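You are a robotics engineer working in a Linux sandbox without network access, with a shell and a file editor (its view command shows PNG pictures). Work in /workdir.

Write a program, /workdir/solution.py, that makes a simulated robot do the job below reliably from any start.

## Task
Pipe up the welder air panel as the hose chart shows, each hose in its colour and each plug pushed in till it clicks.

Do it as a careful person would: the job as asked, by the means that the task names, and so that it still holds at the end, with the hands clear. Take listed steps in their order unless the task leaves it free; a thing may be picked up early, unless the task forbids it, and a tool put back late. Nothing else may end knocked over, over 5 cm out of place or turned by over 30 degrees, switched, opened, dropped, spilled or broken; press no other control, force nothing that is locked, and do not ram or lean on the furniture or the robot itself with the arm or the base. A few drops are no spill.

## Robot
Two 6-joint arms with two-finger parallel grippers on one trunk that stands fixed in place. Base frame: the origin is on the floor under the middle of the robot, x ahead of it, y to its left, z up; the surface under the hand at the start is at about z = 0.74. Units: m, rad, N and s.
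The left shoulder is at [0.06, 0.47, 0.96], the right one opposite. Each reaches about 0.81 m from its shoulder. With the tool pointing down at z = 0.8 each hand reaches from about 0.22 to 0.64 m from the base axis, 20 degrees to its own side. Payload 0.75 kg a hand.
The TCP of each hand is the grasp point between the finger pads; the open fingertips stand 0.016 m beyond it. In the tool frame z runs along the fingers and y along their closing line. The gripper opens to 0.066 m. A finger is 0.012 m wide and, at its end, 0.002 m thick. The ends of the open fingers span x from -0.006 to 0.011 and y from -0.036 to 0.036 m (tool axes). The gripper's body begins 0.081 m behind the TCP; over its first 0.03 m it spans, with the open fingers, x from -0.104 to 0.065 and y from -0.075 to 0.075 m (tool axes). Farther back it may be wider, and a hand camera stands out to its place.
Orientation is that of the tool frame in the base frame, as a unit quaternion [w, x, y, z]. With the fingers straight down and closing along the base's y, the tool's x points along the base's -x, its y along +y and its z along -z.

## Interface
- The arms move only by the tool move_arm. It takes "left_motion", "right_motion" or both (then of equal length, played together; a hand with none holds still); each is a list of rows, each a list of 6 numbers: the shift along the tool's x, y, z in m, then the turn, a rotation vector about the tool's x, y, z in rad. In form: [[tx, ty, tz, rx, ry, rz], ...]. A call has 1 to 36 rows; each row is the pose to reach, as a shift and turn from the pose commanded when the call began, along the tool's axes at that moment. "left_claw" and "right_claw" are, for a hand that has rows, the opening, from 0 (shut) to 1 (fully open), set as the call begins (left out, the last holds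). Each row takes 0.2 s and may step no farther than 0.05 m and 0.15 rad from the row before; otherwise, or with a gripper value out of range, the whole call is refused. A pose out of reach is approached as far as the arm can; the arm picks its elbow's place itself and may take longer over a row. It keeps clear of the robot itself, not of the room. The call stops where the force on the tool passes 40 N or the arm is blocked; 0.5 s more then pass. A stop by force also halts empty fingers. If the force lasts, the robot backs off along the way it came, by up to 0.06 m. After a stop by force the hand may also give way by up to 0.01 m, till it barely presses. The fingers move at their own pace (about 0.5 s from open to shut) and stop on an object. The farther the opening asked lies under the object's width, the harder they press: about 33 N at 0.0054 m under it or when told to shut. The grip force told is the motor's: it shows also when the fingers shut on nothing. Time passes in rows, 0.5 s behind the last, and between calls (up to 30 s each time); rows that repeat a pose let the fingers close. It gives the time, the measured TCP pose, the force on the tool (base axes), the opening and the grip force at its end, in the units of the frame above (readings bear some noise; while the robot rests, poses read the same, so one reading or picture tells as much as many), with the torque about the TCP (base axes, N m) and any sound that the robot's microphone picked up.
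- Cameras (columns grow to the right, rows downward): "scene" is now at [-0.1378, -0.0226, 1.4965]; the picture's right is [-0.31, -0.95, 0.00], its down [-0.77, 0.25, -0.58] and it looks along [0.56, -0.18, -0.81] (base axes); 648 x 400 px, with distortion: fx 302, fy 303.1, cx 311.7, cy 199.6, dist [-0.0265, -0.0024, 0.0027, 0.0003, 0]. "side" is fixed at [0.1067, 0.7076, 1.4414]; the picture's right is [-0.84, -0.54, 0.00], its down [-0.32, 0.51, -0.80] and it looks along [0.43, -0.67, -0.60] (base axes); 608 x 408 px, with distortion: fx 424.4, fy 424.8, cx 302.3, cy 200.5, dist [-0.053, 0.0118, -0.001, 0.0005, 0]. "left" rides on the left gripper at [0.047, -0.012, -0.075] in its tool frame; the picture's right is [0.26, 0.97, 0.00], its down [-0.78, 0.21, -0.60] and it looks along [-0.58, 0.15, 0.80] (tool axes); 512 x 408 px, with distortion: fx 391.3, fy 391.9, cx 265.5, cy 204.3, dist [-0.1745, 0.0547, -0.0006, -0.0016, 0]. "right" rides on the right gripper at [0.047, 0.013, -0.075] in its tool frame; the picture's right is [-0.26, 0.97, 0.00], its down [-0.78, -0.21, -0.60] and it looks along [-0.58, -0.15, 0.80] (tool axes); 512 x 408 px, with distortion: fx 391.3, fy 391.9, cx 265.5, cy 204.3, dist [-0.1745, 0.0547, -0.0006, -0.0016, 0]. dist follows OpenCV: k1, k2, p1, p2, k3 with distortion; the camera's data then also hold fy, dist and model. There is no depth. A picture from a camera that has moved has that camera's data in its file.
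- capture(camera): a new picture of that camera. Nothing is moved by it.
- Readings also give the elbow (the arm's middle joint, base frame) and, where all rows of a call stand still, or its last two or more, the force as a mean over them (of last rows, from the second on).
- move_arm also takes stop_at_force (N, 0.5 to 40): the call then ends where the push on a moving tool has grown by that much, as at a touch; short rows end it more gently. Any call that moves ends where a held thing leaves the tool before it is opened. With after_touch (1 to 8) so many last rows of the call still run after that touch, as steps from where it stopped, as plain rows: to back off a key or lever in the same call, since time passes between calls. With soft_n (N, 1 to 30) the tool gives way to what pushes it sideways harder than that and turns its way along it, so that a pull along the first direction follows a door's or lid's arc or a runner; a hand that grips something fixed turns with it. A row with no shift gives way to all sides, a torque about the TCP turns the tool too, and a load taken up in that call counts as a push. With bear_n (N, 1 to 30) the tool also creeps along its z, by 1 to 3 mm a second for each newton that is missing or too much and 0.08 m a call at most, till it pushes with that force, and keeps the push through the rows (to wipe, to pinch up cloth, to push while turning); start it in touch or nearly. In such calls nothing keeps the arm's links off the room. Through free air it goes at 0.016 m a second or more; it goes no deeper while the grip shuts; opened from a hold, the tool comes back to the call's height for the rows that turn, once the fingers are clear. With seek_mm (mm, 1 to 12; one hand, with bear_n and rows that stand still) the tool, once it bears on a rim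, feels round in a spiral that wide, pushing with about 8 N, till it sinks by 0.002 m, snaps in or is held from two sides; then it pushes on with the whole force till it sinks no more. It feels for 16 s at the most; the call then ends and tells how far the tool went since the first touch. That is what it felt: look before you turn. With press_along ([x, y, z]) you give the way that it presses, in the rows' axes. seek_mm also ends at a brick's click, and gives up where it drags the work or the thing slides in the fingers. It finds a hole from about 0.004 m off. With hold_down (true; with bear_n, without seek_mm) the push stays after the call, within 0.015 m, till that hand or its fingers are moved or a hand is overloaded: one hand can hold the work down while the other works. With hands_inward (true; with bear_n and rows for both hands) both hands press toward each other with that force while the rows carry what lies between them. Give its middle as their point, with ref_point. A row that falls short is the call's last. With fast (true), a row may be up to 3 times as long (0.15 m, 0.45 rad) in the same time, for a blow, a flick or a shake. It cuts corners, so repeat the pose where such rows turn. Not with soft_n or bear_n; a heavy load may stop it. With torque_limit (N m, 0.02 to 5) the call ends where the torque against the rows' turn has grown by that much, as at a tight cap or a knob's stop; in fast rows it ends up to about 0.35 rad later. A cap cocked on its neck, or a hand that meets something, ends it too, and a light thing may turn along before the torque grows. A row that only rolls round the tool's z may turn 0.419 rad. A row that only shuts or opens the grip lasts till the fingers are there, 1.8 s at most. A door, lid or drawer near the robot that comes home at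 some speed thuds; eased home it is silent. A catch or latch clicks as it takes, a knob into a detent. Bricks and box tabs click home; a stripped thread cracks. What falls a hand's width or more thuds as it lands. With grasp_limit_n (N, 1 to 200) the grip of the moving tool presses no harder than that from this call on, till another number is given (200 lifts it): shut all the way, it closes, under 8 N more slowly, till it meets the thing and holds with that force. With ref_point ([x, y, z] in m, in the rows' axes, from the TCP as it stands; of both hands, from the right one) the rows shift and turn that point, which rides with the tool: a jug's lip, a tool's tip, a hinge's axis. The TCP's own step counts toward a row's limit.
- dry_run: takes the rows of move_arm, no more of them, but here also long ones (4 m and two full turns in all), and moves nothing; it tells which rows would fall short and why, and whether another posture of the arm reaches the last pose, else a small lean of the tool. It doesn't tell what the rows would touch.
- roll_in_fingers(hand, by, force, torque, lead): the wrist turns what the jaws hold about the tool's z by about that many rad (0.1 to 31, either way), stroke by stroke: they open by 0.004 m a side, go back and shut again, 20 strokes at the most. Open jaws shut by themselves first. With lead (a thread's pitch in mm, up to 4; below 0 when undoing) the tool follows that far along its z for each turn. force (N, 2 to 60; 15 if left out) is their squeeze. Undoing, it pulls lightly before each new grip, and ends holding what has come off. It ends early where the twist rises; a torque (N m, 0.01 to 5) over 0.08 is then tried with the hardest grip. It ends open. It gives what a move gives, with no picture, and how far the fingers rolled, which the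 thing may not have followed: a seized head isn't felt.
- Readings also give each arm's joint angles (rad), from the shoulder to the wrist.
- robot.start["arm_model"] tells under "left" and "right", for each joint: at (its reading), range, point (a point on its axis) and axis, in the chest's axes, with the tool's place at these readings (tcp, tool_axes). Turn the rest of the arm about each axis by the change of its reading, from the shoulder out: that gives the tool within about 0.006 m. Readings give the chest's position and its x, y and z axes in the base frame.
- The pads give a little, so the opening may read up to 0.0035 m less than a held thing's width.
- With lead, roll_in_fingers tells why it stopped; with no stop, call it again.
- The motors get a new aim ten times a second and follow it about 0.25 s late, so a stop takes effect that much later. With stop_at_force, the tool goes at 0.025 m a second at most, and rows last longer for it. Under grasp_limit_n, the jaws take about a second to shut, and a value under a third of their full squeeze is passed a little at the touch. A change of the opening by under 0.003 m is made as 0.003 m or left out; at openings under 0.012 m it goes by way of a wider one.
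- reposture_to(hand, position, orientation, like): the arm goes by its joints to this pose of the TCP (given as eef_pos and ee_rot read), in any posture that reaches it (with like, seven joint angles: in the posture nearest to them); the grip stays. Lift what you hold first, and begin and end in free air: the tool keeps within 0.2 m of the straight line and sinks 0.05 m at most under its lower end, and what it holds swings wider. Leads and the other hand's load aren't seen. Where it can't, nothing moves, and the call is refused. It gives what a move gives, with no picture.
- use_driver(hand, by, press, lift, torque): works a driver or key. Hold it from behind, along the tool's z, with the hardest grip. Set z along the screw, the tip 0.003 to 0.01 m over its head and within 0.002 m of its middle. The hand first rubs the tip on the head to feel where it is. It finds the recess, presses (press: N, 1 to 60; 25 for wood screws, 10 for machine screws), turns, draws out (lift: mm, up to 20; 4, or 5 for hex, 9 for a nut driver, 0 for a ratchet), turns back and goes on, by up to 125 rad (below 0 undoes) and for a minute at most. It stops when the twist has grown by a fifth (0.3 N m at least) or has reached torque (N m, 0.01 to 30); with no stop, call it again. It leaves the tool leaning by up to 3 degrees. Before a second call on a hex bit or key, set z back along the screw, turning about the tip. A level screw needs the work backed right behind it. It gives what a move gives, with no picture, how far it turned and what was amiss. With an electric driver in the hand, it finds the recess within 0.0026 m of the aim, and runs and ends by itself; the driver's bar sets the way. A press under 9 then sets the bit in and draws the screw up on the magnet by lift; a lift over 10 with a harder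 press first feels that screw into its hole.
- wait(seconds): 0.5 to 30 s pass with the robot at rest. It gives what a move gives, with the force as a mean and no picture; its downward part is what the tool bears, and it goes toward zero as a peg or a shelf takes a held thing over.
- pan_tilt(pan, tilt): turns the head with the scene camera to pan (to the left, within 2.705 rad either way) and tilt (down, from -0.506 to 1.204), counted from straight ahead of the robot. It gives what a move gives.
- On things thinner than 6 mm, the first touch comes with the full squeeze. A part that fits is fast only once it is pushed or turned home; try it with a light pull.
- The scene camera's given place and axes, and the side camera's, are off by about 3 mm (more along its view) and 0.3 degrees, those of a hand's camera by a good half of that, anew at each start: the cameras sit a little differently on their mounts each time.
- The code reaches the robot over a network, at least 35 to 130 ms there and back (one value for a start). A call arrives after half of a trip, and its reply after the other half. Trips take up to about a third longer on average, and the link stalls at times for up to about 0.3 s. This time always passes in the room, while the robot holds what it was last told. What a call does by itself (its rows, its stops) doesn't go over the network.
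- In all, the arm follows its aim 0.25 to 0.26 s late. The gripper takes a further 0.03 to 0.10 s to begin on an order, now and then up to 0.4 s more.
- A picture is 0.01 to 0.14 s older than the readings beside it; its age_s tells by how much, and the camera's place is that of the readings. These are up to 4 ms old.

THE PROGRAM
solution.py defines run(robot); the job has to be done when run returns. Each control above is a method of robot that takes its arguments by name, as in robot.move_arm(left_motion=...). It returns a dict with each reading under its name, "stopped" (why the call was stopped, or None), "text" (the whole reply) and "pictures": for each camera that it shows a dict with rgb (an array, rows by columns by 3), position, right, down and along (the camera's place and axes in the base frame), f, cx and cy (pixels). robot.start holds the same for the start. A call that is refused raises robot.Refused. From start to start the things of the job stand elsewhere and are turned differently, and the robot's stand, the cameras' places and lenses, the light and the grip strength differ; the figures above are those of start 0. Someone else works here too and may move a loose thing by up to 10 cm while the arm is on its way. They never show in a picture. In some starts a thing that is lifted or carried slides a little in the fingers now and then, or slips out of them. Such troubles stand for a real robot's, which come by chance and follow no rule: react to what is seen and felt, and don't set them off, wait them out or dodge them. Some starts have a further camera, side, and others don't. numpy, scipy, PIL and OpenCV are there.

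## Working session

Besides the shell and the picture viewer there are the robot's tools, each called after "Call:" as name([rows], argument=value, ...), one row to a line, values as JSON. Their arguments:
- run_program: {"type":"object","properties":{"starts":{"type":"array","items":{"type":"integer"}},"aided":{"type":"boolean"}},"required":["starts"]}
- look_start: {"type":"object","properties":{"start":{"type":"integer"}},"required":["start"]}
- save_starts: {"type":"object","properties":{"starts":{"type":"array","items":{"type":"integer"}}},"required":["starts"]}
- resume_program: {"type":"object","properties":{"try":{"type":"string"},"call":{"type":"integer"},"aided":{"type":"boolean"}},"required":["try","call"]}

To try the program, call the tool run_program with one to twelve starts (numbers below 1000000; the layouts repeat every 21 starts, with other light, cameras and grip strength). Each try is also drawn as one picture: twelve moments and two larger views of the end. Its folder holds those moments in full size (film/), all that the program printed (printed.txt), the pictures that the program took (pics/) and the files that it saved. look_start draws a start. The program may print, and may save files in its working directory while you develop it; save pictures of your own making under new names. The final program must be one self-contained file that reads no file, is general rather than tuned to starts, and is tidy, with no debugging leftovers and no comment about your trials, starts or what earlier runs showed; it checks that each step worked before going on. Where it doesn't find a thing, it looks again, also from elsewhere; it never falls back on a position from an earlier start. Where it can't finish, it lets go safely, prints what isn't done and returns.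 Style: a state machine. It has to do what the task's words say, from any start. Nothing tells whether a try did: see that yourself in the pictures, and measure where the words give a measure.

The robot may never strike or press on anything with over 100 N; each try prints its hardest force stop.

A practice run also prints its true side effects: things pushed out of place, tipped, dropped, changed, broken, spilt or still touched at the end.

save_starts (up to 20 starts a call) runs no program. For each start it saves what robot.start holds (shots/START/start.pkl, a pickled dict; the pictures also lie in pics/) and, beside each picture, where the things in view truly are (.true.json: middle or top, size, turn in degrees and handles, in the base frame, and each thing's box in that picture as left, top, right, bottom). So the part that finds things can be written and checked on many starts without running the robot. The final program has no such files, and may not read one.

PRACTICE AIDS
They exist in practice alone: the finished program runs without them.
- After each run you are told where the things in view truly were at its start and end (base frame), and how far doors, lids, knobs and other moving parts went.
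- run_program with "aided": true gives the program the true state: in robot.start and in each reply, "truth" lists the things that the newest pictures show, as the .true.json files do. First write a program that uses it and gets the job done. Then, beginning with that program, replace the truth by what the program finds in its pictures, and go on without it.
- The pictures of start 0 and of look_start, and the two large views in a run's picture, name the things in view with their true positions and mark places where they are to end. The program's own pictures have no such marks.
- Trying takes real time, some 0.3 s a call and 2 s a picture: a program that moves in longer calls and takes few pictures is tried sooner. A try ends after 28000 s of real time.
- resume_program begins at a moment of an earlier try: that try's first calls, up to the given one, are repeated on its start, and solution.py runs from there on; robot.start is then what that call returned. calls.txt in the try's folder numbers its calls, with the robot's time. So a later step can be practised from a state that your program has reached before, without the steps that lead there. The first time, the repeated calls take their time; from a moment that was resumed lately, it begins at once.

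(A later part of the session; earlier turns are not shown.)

```bash
cd /workdir; cat src/c_arm.py; cat dev/tail.py
```

```text
# ---------------------------------------------------------------- the arms

class Chain:
    """The kinematics of one arm: swing, lift and elbow, then a wrist of twist, bend and spin."""

    USED = [0, 1, 3, 4, 5, 6]

    def __init__(self, model, chest, side):
        points = np.vstack([model["point"], model["tcp"]])[[1, 3, 5, 7]] + chest
        self.signs = np.array([-side, 1, 1, -side, 1, -side])
        self.low, self.high = np.array(model["range"])[self.USED].T
        self.shoulder = points[0]
        self.upper, self.fore, self.hand = np.linalg.norm(np.diff(points, axis=0), axis=1)
        upper = (points[1] - points[0]) @ turn(UP * self.signs[0] * model["at"][0])
        self.crank = np.arctan2(upper[0], upper[2]) - model["at"][1]

    def forward(self, joints):
        swing, lift, elbow, twist, bend, spin = joints * self.signs
        base = turn(UP * swing)
        upper, fore = base @ turn(LEFT * (lift + self.crank)), base @ turn(LEFT * (lift + elbow))
        axes = fore @ turn(UP * twist) @ turn(LEFT * bend) @ turn(UP * spin)
        return pose(axes, self.shoulder + self.upper * upper[:, 2] + self.fore * fore[:, 2] + self.hand * axes[:, 2])

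    def inverse(self, tool, branch):
        """The joint angles for a tool pose with the wrist bent to this side (1 or -1), or None."""
        wrist = tool[:3, 3] - self.hand * tool[:3, 2] - self.shoulder
        span = np.linalg.norm(wrist)
        if not 0.05 < span < self.upper + self.fore:
            return None
        swing, slope = np.arctan2(wrist[1], wrist[0]), np.arccos(wrist[2] / span)
        excess = (self.upper ** 2 - self.fore ** 2) / span
        lift = slope - np.arccos((span + excess) / (2 * self.upper)) - self.crank
        pitch = slope + np.arccos((span - excess) / (2 * self.fore))
        rest = (turn(UP * swing) @ turn(LEFT * pitch)).T @ tool[:3, :3]
        twist = np.arctan2(branch * rest[1, 2], branch * rest[0, 2])
        spin = np.arctan2(branch * rest[2, 1], -branch * rest[2, 0])
        bend = branch * np.arccos(np.clip(rest[2, 2], -1, 1))
        return self.signs * [swing, lift, pitch - lift, twist, bend, spin]


class Calibration:
    """A Kalman filter over the panel's place and, per arm, its joints' errors and its camera's seat.

    A joint's error is a lasting zero and a play that changes as the arm moves.
    """

    PANEL = np.array([8 * MM, 7 * MM, 0.012, 0.5 * MM])
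    ZEROS = np.array([0.025, 0.01, 0.01, 0.05, 0.04, 0.05])
    PLAY = np.array([0.0015, 0.0015, 0.0015, 0.003, 0.003, 0.003])
    SEAT = np.array([2 * MM] * 3 + [0.003] * 3)

    def __init__(self, panel):
        self.state = np.concatenate([panel, np.zeros(36)])
        self.spread = np.diag(np.concatenate([self.PANEL] + [self.ZEROS, self.PLAY, self.SEAT] * 2) ** 2)
        self.postures = dict.fromkeys(HANDS, np.zeros(6))

    @property
    def panel(self):
        return Panel(*self.state[:4])

    @staticmethod
    def slots(arm):
        return np.append(np.arange(4), 4 + 18 * HANDS.index(arm.hand) + np.arange(18))

    def errors(self, arm):
        return self.state[self.slots(arm)[4:16]].reshape(2, 6).sum(0)

    def frames(self, arm, values=None):
        """The true poses of the arm's tool and camera."""
        values = self.state[self.slots(arm)] if values is None else values
        tool = arm.chain.forward(arm.joints + values[4:10] + values[10:16])
        return tool, tool @ pose(turn(values[19:22]), values[16:19]) @ arm.mount

    def fade(self, arm):
        """Forgets the play as far as the arm has moved since its last picture."""
        kept = 0.95 * np.exp(-np.linalg.norm(arm.joints - self.postures[arm.hand]) / 0.5)
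        play = self.slots(arm)[10:16]
        self.postures[arm.hand] = arm.joints
        self.state[play] *= kept
        self.spread[play] *= kept
        self.spread[:, play] *= kept
        self.spread[play, play] += (1 - kept ** 2) * self.PLAY ** 2

    def learn(self, arm, view):
        """Learns from the rings in a hand picture; gives the ports whose rings it has used."""
        slots = self.slots(arm)
        prior, spread = self.state[slots], self.spread[np.ix_(slots, slots)]

        def expected(values):
            ports, camera = Panel(*values[:4]).ports, self.frames(arm, values)[1]
            distances = np.linalg.norm(ports - camera[:3, 3], axis=1)
            return np.column_stack([view.project(ports, camera), np.log(distances)]).ravel()

        def fit(rings):
            rows = np.concatenate([3 * port + np.arange(3) for port in rings])
            readings = np.concatenate([ring[0] for ring in rings.values()])
            noise, values = block_diag(*[ring[1] for ring in rings.values()]), prior
            for _ in range(3):
                slopes = jacobian(expected, values)[rows]
                surprise = readings - expected(values)[rows] + slopes @ (values - prior)
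                weight = np.linalg.inv(slopes @ spread @ slopes.T + noise)
                values = prior + spread @ slopes.T @ weight @ surprise
            return surprise @ weight @ surprise, slopes, weight, surprise

        panel = self.panel
        seen = [(spot[0], measure_ring(view, panel, place(panel.frame, np.append(0, spot))))
                for spot in spot_rings(view, panel)]
        seen = [(across, ring) for across, ring in seen if ring is not None]
        namings = set()
        for shift in np.arange(-0.05, 0.051, 0.004):
            misses = np.abs(np.array([across + shift for across, _ in seen])[:, None] - Panel.SIDEWAYS)
            namings.add(tuple((k, row.argmin()) for k, row in enumerate(misses) if row.min() < 0.012))
        fits = []
        for naming in namings - {()}:
            rings = {port: seen[k][1] for k, port in naming}
            cost, *rest = fit(rings)
            if cost < 25 + 8 * len(rings):
                fits.append((cost - 20 * len(rings), rings, rest))
        if not fits:
            return []
        _, rings, (slopes, weight, surprise) = min(fits, key=lambda entry: entry[0])
        gain = self.spread[:, slots] @ slopes.T @ weight
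        self.state = self.state + gain @ surprise
        self.spread = self.spread - gain @ slopes @ self.spread[slots]
        return sorted(rings)


class Arm:
    """One arm: what it reads, where it truly is, what it holds, and moves in true poses."""

    # How far each joint gives way to a torque, in rad per N m.
    GIVE = np.array([4.7, 3.6, 2.5, 16, 4.5, 30]) * 1e-3

    def __init__(self, robot, hand):
        self.robot, self.hand = robot, hand
        self.side = 1 if hand == "left" else -1
        self.chain = Chain(robot.start["arm_model"][hand], robot.start["chest position"], self.side)
        self.calibration = self.held = None
        self.clicked = False
        self.take(robot.start)
        self.aim, self.astray = self.read, True
        self.mount = np.linalg.inv(self.read) @ View(robot.start["pictures"][hand]).frame

    def take(self, reply):
        w, x, y, z = reply[self.hand + "_ee_rot"]
        self.branch = 1 if reply[self.hand + "_joint angles"][5] > 0 else -1
        self.read = pose(Rotation.from_quat([x, y, z, w]).as_matrix(), reply[self.hand + "_eef_pos"])
        self.gap = reply[self.hand + "_finger_gap"]
        self.force = np.array(reply[self.hand + "_ft_force"])
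        self.listen(reply)

    def listen(self, reply):
        """Notes whether a plug has clicked home, and has not popped out again."""
        heard = str(reply.get("heard"))
        self.clicked = (self.clicked or "snap" in heard or "click" in heard) and "pop" not in heard

    @property
    def joints(self):
        return self.chain.inverse(self.read, self.branch)

    @property
    def errors(self):
        return np.zeros(6) if self.calibration is None else self.calibration.errors(self)

    @property
    def tool(self):
        return self.chain.forward(self.joints + self.errors)

    def lags(self, joints):
        """How far friction and weight make each joint trail its aim when it rises and when it falls."""
        lever = self.chain.upper * np.sin(joints[1] + self.chain.crank)
        return 1e-3 * np.array([[4, 1 - 25 * lever, 0.5, 2, 5, 1.5], [-4, -24 - 95 * lever, -11.5, -2, -4, -1.5]])

    def give(self, force, point):
        """How far each joint gives way when this point of the tool presses with this force."""
        return self.GIVE * (force @ jacobian(lambda joints: place(self.chain.forward(joints), point), self.joints + self.errors))

    def solve(self, goal, branch):
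        """The joint readings at which the tool is truly at goal, or None if the arm works badly there."""
        joints = self.chain.inverse(goal, branch)
        if joints is None:
            return None
        joints = joints - self.errors
        inside = np.all((joints > self.chain.low + 0.04) & (joints < self.chain.high - 0.04))
        return joints if inside and joints[2] > 0.6 and branch * joints[4] > 0.2 and abs(joints[3]) < 2.5 else None

    def resting(self, joints):
        """The pose to command so that the arm comes to rest at these joint readings."""
        return self.chain.forward(joints + self.lags(joints).mean(0))

    def jump(self, joints):
        """Goes to a posture by the joints, after which the commanded pose is known exactly."""
        if joints is None:
            raise Trouble("the pose is out of reach")
        aim = self.resting(joints)
        x, y, z, w = Rotation.from_matrix(aim[:3, :3]).as_quat().tolist()
        reply = self.robot.reposture_to(hand=self.hand, position=aim[:3, 3].tolist(), orientation=[w, x, y, z],
                                        like=np.insert(joints, 2, 0).tolist())
        self.take(reply)
        self.aim, self.astray = aim, False
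        if reply["stopped"]:
            self.aim, self.astray = self.resting(self.joints), True
            raise Trouble("the arm was stopped: " + str(reply["stopped"]))

    def send(self, aims, opening=None):
        """Commands read poses, one a row."""
        steps = [np.linalg.inv(self.aim) @ aim for aim in aims]
        order = {self.hand + "_motion": [np.append(step[:3, 3], turn_vector(step[:3, :3])).tolist() for step in steps]}
        if opening is not None:
            order[self.hand + "_claw"] = float(np.clip(opening / FULL_OPENING, 0, 1))
        reply = self.robot.move_arm(**order)
        self.take(reply)
        self.aim = aims[-1]
        if "now the measured one" in reply["text"]:
            self.aim, self.astray = self.resting(self.joints), True
        return reply

    @property
    def lead(self):
        """How far each joint's aim is ahead of it now."""
        return self.chain.inverse(self.aim, self.branch) - self.joints

    def slide(self, goal, lead, pulse=False):
        """One short step to a true pose with this lead, which is exact while no joint turns back.

        A pulse stays there for a moment only and takes the step back.
        """
        joints = self.chain.inverse(goal, self.branch)
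        if joints is None:
            raise Trouble("the pose is out of reach")
        aim = self.chain.forward(joints - self.errors + lead)
        aims = [between(self.aim, aim, share) for share in shares(self.aim, aim, 0.04, 0.12)]
        return self.send(aims + [aim, aim] + aims[::-1] + [self.aim] if pulse else aims)

    def grip(self, opening):
        self.send([self.aim] * 2, opening)

    def path(self, goals, step):
        """Joint angles along straight lines through true poses; bad stretches are bridged by the joints."""
        stations, tool = [self.joints], self.tool
        for goal in goals:
            for share in shares(tool, goal, step, 0.12):
                joints = self.solve(between(tool, goal, share), self.branch)
                if joints is not None:
                    count = int(np.abs(joints - stations[-1]).max() / 0.2) + 1
                    stations += list(np.linspace(stations[-1], joints, count + 1)[1:])
            tool = goal
        if joints is None:
            raise Trouble("the pose is out of reach")
        return stations

    def move(self, goals, step=0.028, opening=None):
        """Moves the tool through true poses, leading each joint by its lag."""
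        stations = self.path(goals, step)
        way, aims = np.zeros(6), [self.aim]
        for before, joints in zip(stations, stations[1:]):
            way = np.where(np.abs(joints - before) > 7e-4, np.sign(joints - before), way)
            rising, falling = self.lags(joints)
            aim = self.chain.forward(joints + (rising * (1 + way) + falling * (1 - way)) / 2)
            aims += [between(aims[-1], aim, share) for share in shares(aims[-1], aim, 0.048, 0.145)]
        for first in range(1, len(aims), 36):
            reply = self.send(aims[first:first + 36], opening)
            if reply["stopped"]:
                break
        return reply

    def travel(self, goals, **options):
        """A move through free air, which has to arrive."""
        reply = self.move(goals, **options)
        if reply["stopped"]:
            raise Trouble("the move was stopped: " + str(reply["stopped"]))
        if np.linalg.norm((self.tool - goals[-1])[:3, 3]) > 0.02:
            self.astray = True
            raise Trouble("the hand did not arrive")

    def feel(self, goals):
        """Goes down through true poses in short steps, until the fingers stand on something."""
        for goal in goals:
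            before = self.aim
            self.slide(goal, self.lead)
            if self.force[2] > 9 or self.astray:
                break
        if self.force[2] > 9 and not self.astray:
            self.send([before])

    def look(self, hidden=()):
        """A picture from the hand's camera, placed where it truly is, with these plugs blanked out.

        It also measures how the held plug lies between the fingers.
        """
        reply = self.robot.capture(camera=self.hand)
        self.listen(reply)
        view = View(reply["pictures"][self.hand])
        self.read = view.frame @ np.linalg.inv(self.mount)
        self.calibration.fade(self)
        view.tool, view.frame = self.calibration.frames(self)
        for side in (-1, 1):
            view.hide(place(view.tool, (FINGER + [0, self.gap / 2, 0]) * [1, side, 1]), 4)
        held = [] if self.held is None else [fit_held(view, self.held).moved(view.tool)]
        view.bare = view.open.copy()
        for plug in held + list(hidden):
            for corners in plug.hulls():
                view.hide(corners, 1)
        before = view.frame
        view.rings = self.calibration.learn(self, view)
        view.tool, view.frame = self.calibration.frames(self)
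        for plug in held:
            self.held = plug.moved(np.linalg.inv(view.tool) @ view.frame @ np.linalg.inv(before))
        return view


def shares(first, second, step, angle):
    """Equal parts of the way between two poses, none longer than step or turning more than angle."""
    spin = np.linalg.norm(turn_vector(first[:3, :3].T @ second[:3, :3]))
    count = int(np.ceil(max(np.linalg.norm((second - first)[:3, 3]) / step, spin / angle, 1e-6)))
    return np.arange(1, count + 1) / count




# ---- development recorder ----
import pickle as _pk, time as _tm, traceback as _tb
_inner_run = run
_LIMIT = LIMIT_PLACEHOLDER
_REC = None
def _n(v, k=1000, d=1): return '[' + ' '.join('%.*f' % (d, k * x) for x in np.ravel(v)) + ']'
def _show(p): return '%s %s yaw %.0f pitch %.0f s %.2f' % (p.colour, _n(p.seam), np.degrees(np.arctan2(p.axis[1], p.axis[0])), np.degrees(np.arcsin(p.axis[2])), p.score)
class _Rec:
    def __init__(s, robot):
        s._r = robot; s.start = robot.start; s.Refused = robot.Refused; s.log = []; s.clock = 0; s.views = {}; s.truth = []; s.job = None; s.f = None
        s._add('start', {}, robot.start)
    def _add(s, name, kw, r):
        d = {k: v for k, v in r.items() if k != 'pictures'}
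        d['pictures'] = {c: {k: (v if k != 'rgb' else cv2.imencode('.png', v)[1].tobytes()) for k, v in p.items()} for c, p in r.get('pictures', {}).items()}
        s.log.append((name, kw, d)); s.clock = r.get('clock', s.clock)
        if name == 'capture': s.truth = [t for t in r.get('truth', []) if 'plug' in t['name']]
    def __getattr__(s, name):
        f = getattr(s._r, name)
        def g(**kw):
            r = f(**kw); s._add(name, kw, r)
            ex = [l for l in r['text'].split(chr(10)) if not l.startswith(('clock', 'left_', 'right_', 'chest', 'head', 'taken', 'stops so far')) and 'allow a turn' not in l]
            if ex or name != 'move_arm' and kw.get('camera') not in HANDS: print('    #%d' % (len(s.log) - 1), name, kw.get('camera', ''), ' | '.join(ex))
            return r
        return g
def _true(p):
    T = [t for t in _REC.truth if np.linalg.norm(np.array(t['centre']) - p.seam) < 0.02]
    if not T: return ''
    t = min(T, key=lambda t: np.linalg.norm(np.array(t['centre']) - p.seam)); a = heading(np.radians(t['yaw'] + 90), np.radians(90 - t['tilt']))
    return ' TRUE d%s yaw %.0f pitch %.0f' % (_n(p.seam - np.array(t['centre']) + 0.001 * a), (t['yaw'] + 270) % 360 - 180, 90 - t['tilt'])
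def _wrap(cls, name, after=None, before=None):
    f = getattr(cls, name)
    def g(self, *a, **k):
        if before:
            r = before(self, *a, **k)
            if r is not None: return r
        r = f(self, *a, **k)
        if after: after(self, r, *a, **k)
        return r
    setattr(cls, name, g)
def _state(name):
    def b(j):
        _REC.job = j
        if name == 'choose' and (_LIMIT < 16 and sum(e.seated for e in j.ends) >= _LIMIT or _REC.clock > 85 * _LIMIT + 60): return State.FINISH
        p = j.plan
        print('%s %s t=%.0f #%d' % (name.upper(), '%s%d' % (j.end.colour, j.end.port) if name != 'choose' and j.end else '', _REC.clock, len(_REC.log) - 1), ('%s b%d tilt %.2f roll %.2f skew %.1f open %.0f cost %.1f at %s%s' % (p.arm.hand[0], p.branch, p.tilt, p.roll, p.skew, p.opening * 1000, p.cost, _loc(j.end.plug), (' leash %.0f' % (p.leash * 1000) if p.leash else '') + ('' if j.step is None else ' land %s over 0' % _loc(j.step.landing)))) if name == 'grasp' else 'roll %.2f' % j.roll if name == 'align' else '')
    _wrap(Job, name, before=b)
def _loc(p): return '%s/%.0f/%.0f s%.2f' % (_n(_REC.job.panel.local(p.seam) + [0, 0, PORT_HEIGHT], d=0), np.degrees(np.arctan2(p.axis[1], p.axis[0])), np.degrees(np.arcsin(p.axis[2])), p.score)
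for _s in State:
    if _s is not State.DONE: _state(_s.name.lower())
def _moved(a, r, goals, **k):
    g = goals[-1]
    print('    move', a.hand[0], _n(g[:3, 3], d=0), 'err', _n((a.tool - g)[:3, 3]), 'F', _n(a.force, 1, 0), 'gap %.1f' % (a.gap * 1000), 'q', _n(a.joints, 1, 2))
_wrap(Arm, 'move', _moved)
def _gave(a, r, force, point): _REC.f = np.linalg.norm(force)
_wrap(Arm, 'give', _gave)
def _slid(a, r, goal, lead, pulse=False):
    if a.held is None: return print('    feel err', _n((a.tool - goal)[:3, 3]), 'z %.1f' % (1000 * a.tool[2, 3]), 'F', _n(a.force, 1, 0))
    print('    push tip', _n(_REC.job.tip_error()), 'F', _n(a.force, 1), 'gap %.1f' % (a.gap * 1000), 'f %s' % ('%.0f' % _REC.f if _REC.f is not None else '-')); _REC.f = None
_wrap(Arm, 'slide', _slid)
def _looked(a, v, hidden=()):
    j = _REC.job; i = len(_REC.log) - 1
    _REC.views[i] = dict(frame=v.frame, tool=v.tool, gap=a.gap, hand=a.hand, panel=a.calibration.state[:4].copy(), state=a.calibration.state.copy(), held=a.held and (a.held.colour, a.held.seam, a.held.axis, a.held.score), seated=[(e.colour, e.port) for e in j.ends if e.seated], end=j.end and (j.end.colour, j.end.port))
    print('  #%d look rings %s' % (i, [int(r) for r in v.rings]), '' if a.held is None else 'held %s pitch %.1f yaw %.1f s %.2f tip %s%s' % (_n(a.held.at(GRIP_STATION) - GRIP), np.degrees(np.arctan2(a.held.axis[2], -a.held.axis[0]) - j.plan.tilt), np.degrees(a.held.axis[1]), a.held.score, _n(j.tip_error()), _true(a.held.moved(v.tool))))
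_wrap(Arm, 'look', _looked)
def _noted(j, r, view, colours=None):
    for e in j.ends:
        if e.view is view: print('      %s%d' % ('*' if e is j.end else ' ', e.port), e.colour, _loc(e.plug), 'SEATED' if e.seated else '', _true(e.plug))
_wrap(Job, 'note', _noted)
_wrap(Arm, 'grip', lambda a, r, o: print('    grip gap %.1f' % (a.gap * 1000), 'force', _REC.log[-1][2].get(a.hand + '_gripper_force')))
_fip = find_in_port
def find_in_port(view, colour, panel, port):
    p = _fip(view, colour, panel, port)
    print('      NOTE port %d %s' % (port, colour), 'none' if p is None else 'depth %.1f s%.2f' % (1000 * (panel.depth(p, port) - SEATED_DEPTH), p.score))
    return p
EXTRA_PLACEHOLDER
def run(robot):
    import sys
    global _REC
    _REC = rec = _Rec(robot); t = _tm.time(); out = sys.stdout; sys.stdout = open('trace.txt', 'w'); np.set_printoptions(suppress=True, linewidth=200); err = ''
    try:
        _inner_run(rec)
        rec.capture(camera='scene')
    except Exception:
        print(_tb.format_exc()); err = _tb.format_exc()[-300:]
    finally:
        _pk.dump(rec.log, open('log.pkl', 'wb')); _pk.dump(rec.views, open('views.pkl', 'wb')); sys.stdout.close(); sys.stdout = out
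        print('NOT' if not all(e.seated for e in rec.job.ends) else 'ALL', 'seated', sum(e.seated for e in rec.job.ends), 'setbacks', sum(e.setbacks for e in rec.job.ends), 'clock %.0f real %.0f' % (rec.clock, _tm.time() - t), err)
```

```bash
cd /workdir; cat src/b_plug.py; cat dev/tr.py; cat dev/lib.py
```

```text
# ---------------------------------------------------------------- the plugs

def probe_table():
    """Points on and beside a plug as (along, lean, spread, sideways, part).

    A point lies at along + lean * c + spread * |c| on the axis, c being the cotangent of the
    angle between the axis and the line of sight.
    """
    rows = []
    for side in (-6, -3, 0, 3, 6):
        height = np.sqrt(64 - side ** 2)
        rows += [(-17.5 * (1 - f), height * f, -height * (1 - f), side, 0) for f in (0.1, 0.37, 0.63, 0.9)]
        rows += [(along, height, 0, side, 1) for along in (2, 5.5, 9)]
    for sign in (-1, 1):
        rows += [(along, 0, 0, 10 * sign, 2) for along in (-16, -11, -6, -1)]
        rows += [(along, 0, -3, 7.3 * sign, 3) for along in (-20.5, -24)]
        rows += [(along, 0, -3, 1.2 * sign, 4) for along in (-22, -26, -30)]
    rows = np.array(rows)
    return rows[:, :4].T * MM, rows[:, 4] == np.arange(5)[:, None]


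PROBES, PROBE_PARTS = probe_table()

# A plug's radius along its axis, its rims as (along, radius, way out, kind, degrees between points),
# and the stations at which its flanks are sought.
PROFILE = MM * np.array([[-34, -26.1, -26, -18.1, -18, -17, 11.5, 12, 12.1, 20, 22, 25, 27, 28],
                         [3, 3, 3.6, 5, 7, 8, 8, 7.6, 2.8, 2.8, 3.2, 3.1, 2.2, 0]])
RIMS = ((0, 8, 1, "seam", 9), (-17.4, 7.7, -1, "coloured", 10), (11.8, 7.8, 1, "steel", 12),
        (-18, 5.05, 1, "crease", 18), (-26, 3.5, 1, "crease", 24))
FLANKS = np.array([-30, -27.5, -24.5, -22, -19.5, -15, -12.5, -10, -7.5, -5, -2.5, 2, 4.5, 7, 9.5, 15, 22.5])


def plug_score(view, colour, seams, axes):
    """For each pose, how well the picture shows a plug there: 1 is a perfect match."""
    sight = unit(seams - view.eye)
    cosine = np.clip((sight * axes).sum(-1, keepdims=True), -0.95, 0.95)
    cot = cosine / np.sqrt(1 - cosine ** 2)
    along = PROBES[0] + PROBES[1] * cot + PROBES[2] * np.abs(cot)
    sideways = unit(np.cross(sight, axes))
    pixels = view.project(seams[:, None] + along[..., None] * axes[:, None] + PROBES[3][:, None] * sideways[:, None])
    seen = view.visible(pixels).astype(np.float32)
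    values = sample(view.colour(colour), pixels)
    if colour == "black":
        sleeve = np.maximum(np.median(values[:, PROBE_PARTS[0]], axis=1, keepdims=True), 0.68)
        values = np.clip((values - sleeve + 0.22) / 0.18, 0, 1)
    unseen = np.array([0.4, 0.6, 0.2, 0.2, 0.7], np.float32)
    share = ((values * seen) @ PROBE_PARTS.T + ((1 - seen) @ PROBE_PARTS.T) * unseen) / PROBE_PARTS.sum(1)
    return share @ [1.0, -0.6, -0.6, -0.25, 0.3] - 0.3


def climb(view, colour, build, values, spans, rounds=4):
    """Searches the parameters of build(values) -> (seams, axes) for the best plug_score."""
    draws = np.random.default_rng(0).uniform(-1, 1, (rounds, 300, len(values)))
    draws[:, 0] = 0
    for k in range(rounds):
        trials = values + draws[k] * spans * 0.55 ** k
        scores = plug_score(view, colour, *build(trials))
        values = trials[scores.argmax()]
    seams, axes = build(values[None])
    return Plug(colour, seams[0], axes[0], scores.max())


def pierces(starts, ways, sign):
    """Whether rays in a plug's own axes meet its body, ahead of their starts (sign 1) or behind (-1)."""
    steps = sign * np.arange(1, 50) * MM
    points = starts[:, None] + steps[:, None] * ways[:, None]
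    radii = np.interp(points[..., 0], *PROFILE, left=0, right=0)
    return (np.hypot(points[..., 1], points[..., 2]) < radii - 0.15 * MM).any(1)


def outline(plug, eye):
    """The edges of a plug that the eye sees.

    Gives points in the plug's own axes, the way across the edge at each, and whether its colour ends there.
    """
    eye = (eye - plug.seam) @ upright(plug.axis)
    forward, near = np.array([1.0, 0, 0]), unit(eye * [0, 1, 1])
    sideways = np.cross(forward, near)
    rows = []
    for along, radius, way, kind, step in RIMS:
        angles = np.radians(np.arange(-180, 180, step))[:, None]
        radial = np.cos(angles) * near + np.sin(angles) * sideways
        points = MM * (along * forward + radius * radial)
        across = unit(np.cross(np.cross(forward, radial), points - eye))
        across *= way * np.sign(across[:, :1])
        rows += [(point, out, kind) for point, out in zip(points, across) if abs(out[0]) > 0.15]
    for along in FLANKS * MM:
        radius = np.interp(along, *PROFILE)
        cosine = min(radius / np.hypot(*eye[1:]), 1)
        for sign in (-1, 1):
            out = cosine * near + sign * np.sqrt(1 - cosine ** 2) * sideways
            rows.append((along * forward + radius * out, out, "coloured" if along < 0 else "steel"))
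    ball = (TIP - 3 * MM) * forward
    ahead = unit(np.cross(sideways, ball - eye))
    for angle in np.radians(np.arange(-75, 76, 15)):
        out = np.cos(angle) * ahead * np.sign(ahead[0]) + np.sin(angle) * sideways
        rows.append((ball + 3 * MM * out, out, "steel"))
    points, across, kinds = (np.array(column) for column in zip(*rows))
    beside = points + 0.5 * MM * across * np.isin(kinds, ("coloured", "steel"))[:, None]
    sight = unit(points - eye)
    free = ~pierces(beside, sight, 1) | np.isin(kinds, ("seam", "crease"))
    kept = free & ~pierces(beside, sight, -1)
    return points[kept], across[kept], np.isin(kinds[kept], ("coloured", "seam"))


def fit_plug(view, plug, axes, middle, slack, reaches=(2.5, 1.8, 1.2, 0.8)):
    """Fits a plug's outline to the picture's edges; its score tells the share of them that is found.

    The plug is expected at middle, pointing along the first of axes; slack tells how far off it may
    be along the three axes and in its turn about the second and third.
    """
    def build(values):
        return Plug(plug.colour, middle + axes @ values[:3], axes @ heading(values[4], values[3]))

    local = axes.T @ plug.axis
    values = np.append(axes.T @ (plug.seam - middle), [np.arcsin(local[2]), np.arctan2(local[1], local[0])])
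    pixel = np.linalg.norm(plug.seam - view.eye) / view.focal[0]
    for reach in reaches:
        now = build(values)
        body, across, coloured = outline(now, view.eye)
        frame = pose(upright(now.axis), now.seam)
        starts = view.project(place(frame, body))
        normals = unit(view.project(place(frame, body + MM * across)) - starts)
        span = reach * MM / pixel + 1
        steps = np.arange(-span - 2, span + 2.01, 0.5)
        pixels = starts[:, None] + steps[:, None] * normals[:, None]
        rgb = ndimage.gaussian_filter1d(sample(view.smooth, pixels), 1.4, axis=1, order=1)
        strength = np.linalg.norm(rgb, axis=2)
        share = sample(view.colour(plug.colour), pixels)
        drop = np.clip(np.roll(share, 4, 1) - np.roll(share, -4, 1), 0, 0.5) * 2
        strength[coloured] *= (0.1 + drop)[coloured]
        best = (strength * np.exp(-0.5 * (steps / span) ** 2))[:, 4:-4].argmax(1) + 4
        rows = np.arange(len(body))
        peak = strength[rows[:, None], best[:, None] + np.arange(-2, 3)] ** 2
        offsets = steps[best] + 0.5 * (peak @ np.arange(-2, 3)) / (peak.sum(1) + 1e-12)
        seen = view.visible(starts) & view.visible(starts + 3 * normals)
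        weights = seen * np.minimum(strength[rows, best] / np.where(coloured, 0.02, 0.012), 1)

        def misses(trial):
            moved = build(trial)
            spin = turn(np.cross(now.axis, moved.axis)) @ frame[:3, :3]
            return ((view.project(moved.seam + body @ spin.T) - starts) * normals).sum(1) - offsets

        slopes, first = jacobian(misses, values), values
        for _ in range(6):
            miss = slopes @ (values - first) - offsets
            trust = weights / (1 + (miss / (0.5 + 0.2 * reach * MM / pixel)) ** 2) ** 2
            pull = 1 / np.array(slack) ** 2 / (1 + (values / slack / 2) ** 2)
            values = values - np.linalg.solve((slopes.T * trust) @ slopes + np.diag(pull),
                                              slopes.T @ (trust * miss) + pull * values)
    plug = build(values)
    plug.score = np.sum(np.sqrt(weights) / (1 + (miss / (0.8 + 0.15 * MM / pixel)) ** 4)) / max(seen.sum(), 30)
    return plug


def fit_held(view, expected):
    """The plug between the fingers, in tool axes; expected is about where it should be."""
    guess, axes = expected.moved(view.tool), view.tool[:3, :3] @ expected.axes()
    starts = [guess]
    for pitch in np.radians(np.arange(-27, 28, 9)):
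        def build(trials):
            return guess.seam + trials @ axes.T, np.tile(axes @ heading(0, pitch), (len(trials), 1))

        starts.append(climb(view, expected.colour, build, np.zeros(3), [10 * MM, 3 * MM, 6 * MM]))
    for _ in range(3):
        fits = [fit_plug(view, start, axes, guess.seam, [5 * MM, 1.5 * MM, 3 * MM, 0.15, 0.02]) for start in starts]
        best = max(fits, key=lambda plug: plug.score - 0.15 * np.linalg.norm(plug.axis - guess.axis))
        if best.score > 0.76:
            break
        sight = unit(best.seam - view.eye)
        starts = [best] + [Plug(best.colour, best.seam + depth * MM * sight, turn(pitch * axes[:, 1]) @ best.axis)
                           for depth in (-8, -3, 3, 8) for pitch in (-0.1, 0, 0.1)]
    return best.moved(np.linalg.inv(view.tool))


def sleeve_spots(view, colour, panel):
    """Points over the bench that are well inside a patch of this colour, as the middle of a sleeve is."""
    inside = cv2.morphologyEx((view.colour(colour) > 0.5).astype(np.uint8), cv2.MORPH_CLOSE, np.ones((3, 3), np.uint8))
    depth = cv2.distanceTransform(inside, cv2.DIST_L2, 5) * view.open
    grid = np.mgrid[-0.42:-0.005:4 * MM, -0.76:0.76:4 * MM, -PORT_HEIGHT:0].reshape(3, -1).T
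    spots = place(panel.frame, grid + PLUG_RADIUS * UP)
    distances = np.linalg.norm(spots - view.eye, axis=1)
    thickness = sample(depth, view.project(spots)) * distances / view.focal[0]
    return spots[(thickness > 3.5 * MM) & (distances < 0.6)]


def fit_lying(view, plug):
    """Fits a plug that is expected to lie on the bench about here; its score is for edges and colours together."""
    middle = np.append(plug.seam[:2], REST_Z)
    plug = fit_plug(view, plug, upright(unit(plug.axis * [1, 1, 0])), middle, [0.02, 0.02, 1.5 * MM, 0.06, 0.3])
    plug.score = 0.65 * plug.score + 0.35 * plug_score(view, plug.colour, plug.seam[None], plug.axis[None])[0]
    return plug


def refit(view, plug):
    """The best fit close to a guess."""
    shifts = MM * np.array([(0, 0, 0), (-4, 0, 0), (4, 0, 0), (0, -3, 0), (0, 3, 0), (-3, 0, 4), (3, 0, 4)])
    fits = [fit_lying(view, plug.moved(pose(position=shift))) for shift in shifts @ upright(plug.axis).T]
    return max(fits, key=lambda fit: fit.score)


def guess_plugs(view, colour, panel):
    """Rough poses of plugs on the bench, from the patches of their colour."""
    spots, yaws = sleeve_spots(view, colour, panel), np.radians(np.arange(0, 360, 15))
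    if len(spots) == 0:
        return
    scores = np.array([plug_score(view, colour, spots - SLEEVE_END / 2 * axis, axis[None]) for axis in heading(yaws)])
    for _ in range(14):
        way, best = np.unravel_index(scores.argmax(), scores.shape)
        if scores[way, best] < 0.15:
            return
        ground, ray = spots[best], unit(spots[best] - view.eye)
        scores[np.ix_(np.cos(yaws - yaws[way]) > 0, np.linalg.norm(spots - ground, axis=1) < 13 * MM)] = 0

        def build(trials):
            axes = heading(trials[:, 3], trials[:, 4])
            middles = ground + np.outer(trials[:, 2] / ray[2], ray) + trials[:, :2] @ np.eye(3)[:2]
            return middles - SLEEVE_END / 2 * axes, axes

        for spans in ([4 * MM, 4 * MM, 0, 0.25, 0], [4 * MM, 4 * MM, 9 * MM, 0.25, 0.2]):
            yield climb(view, colour, build, np.array([0, 0, 0, yaws[way], 0]), spans)


def distinct(plugs, likeness):
    """The plugs, best first, without those that lie in the place of a better one and point at least this much alike."""
    kept = []
    for plug in sorted(plugs, key=lambda plug: -plug.score):
        if all(np.linalg.norm(plug.at(-9 * MM) - other.at(-9 * MM)) > 13 * MM or plug.axis @ other.axis < likeness
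               for other in kept):
            kept.append(plug)
    return kept


def find_plugs(view, colour, panel, hints=()):
    """The loose plugs of this colour that the picture shows, the surest first; hints are where some were before.

    A plug counts for more, the better a hose is seen to run from its boot.
    """
    plugs = [fit_lying(view, guess) for guess in guess_plugs(view, colour, panel) if guess.score > 0.25]
    plugs += [refit(view, hint) for hint in hints if view.visible(view.project(hint.seam))]
    plugs = distinct([plug for plug in plugs if plug.score > 0.42], 0.5)
    plugs = [refit(view, plug) if plug.score < 0.72 else plug for plug in plugs]
    for plug in plugs:
        strand = trace_hose(view, plug, 0.048)
        plug.score += np.clip(np.mean((strand[:, 4] - 0.45) * view.visible(view.project(strand[:, :3]))) / 2, -0.1, 0.08)
    return [plug for plug in distinct(plugs, -1) if plug.score > (0.6 if colour == "black" else 0.55)
            and panel.local(np.array([plug.at(TIP), plug.at(-0.04)]))[:, 0].max() < 14 * MM]


def find_in_port(view, colour, panel, port):
    """The plug of this colour that sticks in a port, however deep, or None."""
    home, axes = panel.seated(colour, port), panel.frame[:3, :3]
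    if not view.visible(view.project(home.seam)):
        return None

    def build(trials):
        return home.seam + trials @ axes.T, np.tile(home.axis, (len(trials), 1))

    guess = climb(view, colour, build, np.array([-4 * MM, 0, 0]), [9 * MM, 4 * MM, 2 * MM])
    plug = max((fit_plug(view, start, axes, home.seam, [0.01, 3 * MM, 1.5 * MM, 0.03, 0.03]) for start in (guess, home)),
               key=lambda fit: fit.score)
    depth, sideways, rise = (plug.seam - home.seam) @ axes
    plausible = -SEATED_DEPTH < depth < 4 * MM and np.hypot(sideways, rise) < 3.5 * MM
    tinted = colour == "black" or plug_score(view, colour, plug.seam[None], plug.axis[None])[0] > 0.25
    return plug if plausible and tinted and plug.score > 0.5 else None


def trace_hose(view, plug, length):
    """Follows the hose this far from a plug's boot, over the bench or sagging from a port.

    Gives a row for each step: the point, the heading toward the plug, and how well the hose shows there.
    """
    shade, bends = view.colour(plug.colour) * view.open, np.linspace(-0.36, 0.36, 9)
    start = plug.at(BOOT_END)
    rise, reach = (start[2] - TABLE_Z - HOSE_RADIUS, 0.22) if start[2] > TABLE_Z + 0.03 else (5 * MM, 0.04)
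    paths, scores = np.array([[[*start, np.arctan2(plug.axis[1], plug.axis[0]), 1]]]), np.zeros(1)
    for along in np.arange(1, length / HOSE_STEP + 0.5) * HOSE_STEP:
        yaws = (paths[:, -1, 3, None] + bends).ravel()
        points = np.repeat(paths[:, -1, :3], len(bends), axis=0) - HOSE_STEP * heading(yaws)
        points[:, 2] = TABLE_Z + HOSE_RADIUS + rise * max(1 - (along / reach) ** 2, 0)
        offsets = np.array([0, 1.5, -1.5, 6.5, -6.5])[:, None, None] * MM * heading(yaws + np.pi / 2)
        pixels = view.project(points + offsets)
        shades = sample(shade, pixels)
        ridge = shades[:3].mean(0) - 0.4 * shades[3:].sum(0)
        trials = (scores[:, None] - 2 * bends ** 2).ravel() + np.where(view.visible(pixels[0]), ridge, 0.15)
        order = np.argsort(-trials)
        cells = np.round(np.column_stack([points[order, :2] / (2 * MM), yaws[order] / 0.15]))
        kept = order[np.sort(np.unique(cells, axis=0, return_index=True)[1])[:300]]
        rows = np.column_stack([points, yaws, ridge])[kept]
        paths, scores = np.concatenate([paths[kept // len(bends)], rows[:, None]], axis=1), trials[kept]
    return paths[0, 1:]



def find_strands(views, panel, centre, heights):
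    """Spots around centre at which all pictures that show them have a hose.

    Heights tells, for each colour that is sought, how high over the bench such a hose may be.
    """
    grid = np.mgrid[-0.14:0.06:4 * MM, -0.1:0.1:4 * MM, HOSE_RADIUS:0.075:5 * MM].reshape(3, -1).T
    spots = grid + np.append(centre[:2], TABLE_Z)
    shown, agreed = np.zeros(len(spots), bool), {colour: grid[:, 2] < height for colour, height in heights.items()}
    for view in views:
        pixels = view.project(spots)
        behind = view.eye + (spots - view.eye) * (view.eye[2] - TABLE_Z) / np.maximum(view.eye[2] - spots[:, 2:], MM)
        seen = view.visible(pixels) & (panel.local(behind)[:, 0] < -8 * MM)
        shown |= seen
        tinted = np.max([view.colour(colour) for colour in COLOURS if colour != "black"], axis=0)
        shadows = ndimage.maximum_filter(tinted, int(14 * MM * view.focal[0] / np.linalg.norm(view.eye - centre)))
        for colour in heights:
            shade = view.colour(colour) - (0.06 + shadows if colour == "black" else 0)
            agreed[colour] &= ~seen | (sample(ndimage.maximum_filter(shade, 3), pixels) > 0.6)
    return spots[shown & (sum(agreed.values()) > 0)]

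import sys,re
# compact trace: tr.py RUN [from_t to_t] ; env V=1 for push details
import os
V=int(os.environ.get('V',0))
run=sys.argv[1]; lo,hi=(float(sys.argv[2]),float(sys.argv[3])) if len(sys.argv)>3 else (0,1e9)
t=0; out=['']; push=[]; last=''; heard=''
def flush():
    global push,heard
    if not push: return
    if V: out.append('   '+' '.join('%s(%s,%s)f%s/%d'%p for p in push)+heard)
    else:
        g=[p for p in push if p[3]=='-']; q=[p for p in push if p[3]!='-']
        if q: out[-1]+=' {%s,%s>%s f%s/%d%s}'%(*(g[-1][1:3] if g else '??'),q[-1][0],q[-1][3],max(p[4] for p in q),heard)
    push=[]; heard=''
for l in open('/workdir/runs/%s/trace.txt'%run):
    l=l.rstrip(); m=re.search(r' t=(\d+) #',l)
    if m: t=int(m.group(1))
    if not lo<=t<=hi: continue
    s=l.strip()
    if s.startswith('push tip'):
        m=re.match(r'push tip \[(\S+) (\S+) (\S+)\] F \[(\S+) .* f (\S+)',s); push.append((m.group(1),m.group(2),m.group(3),m.group(5),-float(m.group(4)))); continue
    if 'move_arm' in s and push: heard+=(' '+s.split('heard:')[1].split('|')[0].strip()[:12] if 'heard' in s else '')+(' STOP' if 'stopped' in s else ''); continue
    if s.startswith(('RELEASE','ALIGN','RECOVER','PULL','SET_DOWN')) or re.match(r'[a-z_]+, ',s): flush()
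    if s.startswith('GRASP'): out.append(s[6:200].replace('tilt ','').replace('roll ','r').replace('skew ','k').replace('open ','o').replace('cost ','c'))
    elif s.startswith('NOTE'): out[-1]+=' ['+s[10:].replace('depth ','')+']'
    elif s.startswith(('SET_DOWN','Traceback','File','INSPECT','Not done: no')) or 'Error' in s: out.append(' '+s[:140])
    elif re.match(r'[a-z_]+, ',s): out.append(' !t=%d #%s '%(t,last)+s[:120].replace('plug for port ','#'))
    elif s.startswith('grip gap') and 'force 0.' not in s: out[-1]+=' g'+s.split()[2]
    elif s.startswith('#') and 'look' in s:
        last=s.split()[0][1:]
        if 'held' in s and V: out.append('   '+s.replace('look rings ','')[:150])
    elif s.startswith('*') and V: out.append('   '+s[:130])
    elif 'move_arm' in s: out[-1]+=' <'+s.replace('move_arm','')[:150]+'>'
res=[]
for l in out:
    l=re.sub(r' land (\[.*?\])/(\S+?)/\S+ s0.00 over (\d+)',r' >\1o\3',l); l=re.sub(r'<#(\d+)\s+stopped in row (\d+).*?(\d+ N|>|$)>?',r'<#\1 stop r\2>',l)
    l=re.sub(r'( \[\d+ \w+ none\])+',' [none]',l); l=re.sub(r': stopped in row.*','',l); l=re.sub(r', \w+ #\d+:',':',l); l=l.replace(' r0.00','').replace(' k0.0','').replace(' o27','').replace(' b1','').replace(' snap','!')
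    l=re.sub(r' ?\(the readings[^>]*>?','',l); l=l[:24] if 'INSPECT' in l else l
    key=re.sub(r'[\d.]+','',l)
    if res and key==res[-1][0] and not re.match(r'\w',l): res[-1][2]+=1
    else: res.append([key,l[:200],1])
print('\n'.join(l+(' x%d'%n if n>1 else '') for _,l,n in res))
import sys,glob,pickle,time,json
sys.path.insert(0,'/workdir/dev')
import importlib.util
open('/workdir/dev/_core.py','w').write(''.join(open(f).read() for f in sorted(glob.glob('/workdir/src/[a-z]_*.py'))))
from _core import *
from mont import mont
np.set_printoptions(precision=4,suppress=True,linewidth=170)
def loadlog(d): return pickle.load(open(('/workdir/runs/'+d if '/' not in d else d)+'/log.pkl','rb'))
def pic(entry,c=None):
    ps=entry[2]['pictures']; c=c or list(ps)[0]; p=dict(ps[c])
    p['rgb']=cv2.imdecode(np.frombuffer(p['rgb'],np.uint8),1); return p
class Fake:
    def __init__(s,start): s.start=start
def bgr(view): return np.ascontiguousarray((view.rgb[...,::-1]*255).astype(np.uint8))
def draw(im,view,plug,k=1,text=None):
    pts,_,c=outline(plug,view.eye); pts=place(pose(upright(plug.axis),plug.seam),pts)
    for u,cc in zip(view.project(pts),c): cv2.circle(im,tuple(np.round(((u+.5)*k-.5)*8).astype(int)),8,(255,0,255) if cc else (255,255,0),-1,cv2.LINE_AA,3)
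    cv2.putText(im,text or '%.2f'%plug.score,tuple((view.project(plug.seam)*k+[15,0]).astype(int)),0,0.5,(0,0,255),1)
def tplugs(truth):
    out=[]
    for t in truth:
        if 'plug' in t['name']:
            a=heading(np.radians(t['yaw']+90),np.radians(90-t['tilt'])); out.append(Plug(t['name'].split()[0],np.array(t['centre'])-0.001*a,a))
    return out
def views(run):
    V=pickle.load(open('/workdir/runs/%s/views.pkl'%run,'rb'))
    class D(dict):
        def __getitem__(s,i):
            import copy; v=copy.copy(dict.__getitem__(s,i)); v.rgb=v.rgb.astype(np.float32)/255; v.smooth=cv2.GaussianBlur(v.rgb,(0,0),0.6); v.open=v.open.astype(np.float32); v.maps={}; return v
    return D(V)
def crop(view,centre,half=(70,95),k=3):
    c=np.round(centre).astype(int); im=(np.clip(view.rgb[...,::-1]*1.3,0,1)**0.75*255).astype(np.uint8)
    im=cv2.copyMakeBorder(im,200,200,200,200,0)[c[1]+200-half[1]:c[1]+200+half[1],c[0]+200-half[0]:c[0]+200+half[0]]
    im=cv2.resize(im,None,fx=k,fy=k,interpolation=cv2.INTER_CUBIC); o=c-np.array(half)
    def dot(us,col,r=8):
        for u in np.reshape(us,(-1,2)): cv2.circle(im,tuple(np.round(((u-o+.5)*k-.5)*8).astype(int).tolist()),r,col,-1,cv2.LINE_AA,3)
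    return im,dot

def overlay(v,p,half=(60,85),k=3,text=''):
    im,dot=crop(v,v.project(p.at(-0.004)),half,k); pts,_,cc=outline(p,v.eye); u=v.project(place(pose(upright(p.axis),p.seam),pts)); vis=v.visible(u)
    dot(u[vis&cc],(255,0,255),10); dot(u[vis&~cc],(255,255,0),10); dot(u[~vis],(0,0,255),6); cv2.putText(im,text,(3,16),0,0.55,(0,255,255),2); return im

def views(run):
    return pickle.load(open('/workdir/runs/%s/views.pkl'%run,'rb'))
_LOGS={}
def getview(run,i,hide=True):
    if run not in _LOGS: _LOGS[run]=(loadlog(run),views(run))
    L,V=_LOGS[run]; d=V[i]; v=View(pic(L[i])); v.frame,v.tool,v.rings=d['frame'],d['tool'],[]; panel=Panel(*d['panel'])
    for side in (-1,1): v.hide(place(v.tool,(FINGER+[0,d['gap']/2,0])*[1,side,1]),4)
    if hide:
        for c,p in d['seated']:
            for corners in panel.seated(c,p).hulls(): v.hide(corners,1)
    return v,panel,d
def noted(run,colour=None):
    import re
    out=[]; i=None
    for l in open('/workdir/runs/%s/trace.txt'%run):
        m=re.match(r'\s+#(\d+) look',l)
        if m: i=int(m.group(1))
        m=re.match(r'\s+(\*?)(\d+) (\w+) \[(\S+) (\S+) (\S+)\]/(\S+)/(\S+) s(\S+)',l)
        if m and colour in (None,m.group(3)): out.append((i,m.group(3),np.array([float(m.group(k)) for k in (4,5,6)]),float(m.group(7)),float(m.group(8)),float(m.group(9))))
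    return out
def asplug(panel,c,loc,yaw,pitch): return Plug(c,place(panel.frame,loc*MM-[0,0,PORT_HEIGHT]),heading(np.radians(yaw),np.radians(pitch)))
```

View /workdir/start0/pics/000_scene.png

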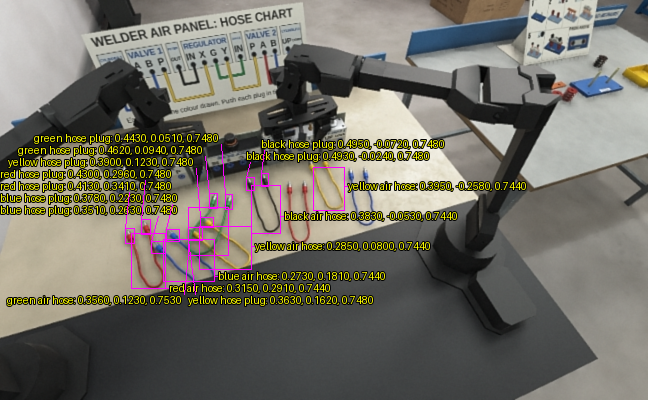

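```bash
cd /workdir; ls runs | tail -50; ls runs/014_44 2>/dev/null | head -20; cat dev/h1.py; cat dev/s4.py
```

```text
009_start34
010_start21
010_start23
010_start24
010_start25
010_start27
010_start28
010_start29
010_start30
011_start22
011_start28
012_start21
012_start24
012_start25
012_start27
012_start28
012_start30
013_start25
013_start28
013_start30
014_start42
014_start43
014_start44
014_start45
014_start46
014_start47
014_start48
014_start49
014_start50
014_start51
014_start52
014_start53
015_start0
015_start1
015_start13
015_start2
015_start21
015_start22
015_start5
015_start7
016_start0
016_start1
016_start13
016_start2
016_start23
016_start25
016_start27
016_start28
016_start5
016_start7
from lib import *
# top-down rectification of head pictures
ims=[]
for r in sys.argv[1:]:
    run,i=(r.split(':')+[None])[:2]; L=loadlog(run)
    idx=[k for k,e in enumerate(L) if 'scene' in e[2]['pictures'] and e[0]=='capture']; v=View(pic(L[idx[int(i or 0)]],'scene'))
    xs=np.arange(0.7,0.1,-0.002); ys=np.arange(0.9,-0.9,-0.002)
    P=np.stack(np.broadcast_arrays(xs[:,None],ys[None],0.745),-1); im=(sample(v.rgb,v.project(P))[...,::-1]*255).astype(np.uint8).copy()
    for y in np.arange(-0.8,0.81,0.2): cv2.putText(im,'%.1f'%y,(int((0.9-y)/0.002)-12,295),0,0.4,(0,255,255),1)
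    for x in np.arange(0.2,0.7,0.1): cv2.putText(im,'-%.1f'%x,(0,int((0.7-x)/0.002)+4),0,0.4,(0,255,255),1)
    cv2.putText(im,r,(60,15),0,0.5,(0,255,255),1); ims.append(im)
while len(ims)%2: ims.append(ims[0]*0)
cv2.imwrite('/workdir/pics/a.png',np.vstack([np.hstack(ims[k:k+2]) for k in range(0,len(ims),2)]))
import re,glob,numpy as np
SW=[351,309,255,213,171,117,63,21,-21,-63,-117,-171,-213,-255,-309,-351]
P={0:3,3:0,1:2,2:1,4:7,7:4,5:6,6:5,8:10,10:8,9:11,11:9,12:15,15:12,13:14,14:13}
rows=[]
for f in sorted(glob.glob('/workdir/runs/01[24]_start*/trace.txt')):
    n=f.split('runs/')[1].split('/')[0].replace('_start','.'); known={}; pend=None; relayed=set()
    for l in open(f):
        m=re.match(r'\s+\*?(\d+) (\w+) \[(\S+) (\S+) (\S+)\]/(\S+)/(\S+) s(\S+)',l)
        if m:
            p=int(m.group(1)); v=[float(m.group(k)) for k in (3,4,6,8)]; known[p]=v
            if pend and pend.get('done') and p==P[pend['port']] and v[3]>0.66: pend['land']=v; rows.append(pend); pend=None
        m=re.match(r'GRASP (\D+)(\d+) t=(\d+) #\d+ (\w) b(\S+) tilt.* at \[(\S+) (\S+) (\S+)\]/(\S+)/',l)
        if m:
            p=int(m.group(2)); a=[float(m.group(k)) for k in (6,7,9)]
            if 'leash' in l: relayed|={p,P[p]}
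            if 'land' in l and 'leash' not in l:
                c=[known.get(p),known.get(P[p])]; c=[v for v in c if v]; b=max(c,key=lambda v:np.hypot(v[0]-a[0],v[1]-a[1]))
                pend=dict(n=n,name=m.group(1)+m.group(2),port=p,a=a,b=b,rel=p in relayed,t=m.group(3))
        if pend and l.startswith('PUSH'): pend['done']=1
        if pend and l.startswith('SET_DOWN'): pend=None
out=[]
for r in rows:
    s=np.sign(SW[P[r['port']]]-SW[r['port']]); y0=SW[r['port']]
    f=lambda v:'%4.0f %4.0f /%4.0f'%(v[0],s*(v[1]-y0),s*v[2])
    out.append((s*(r['b'][1]-y0),'%-7s %-8s %s A %s | B %s | -> %s %s'%(r['n'],r['name'],'R' if r['rel'] else ' ',f(r['a']),f(r['b']),f(r['land']),'FOOT' if r['land'][0]>-38 else '')))
for _,l in sorted(out): print(l)
```

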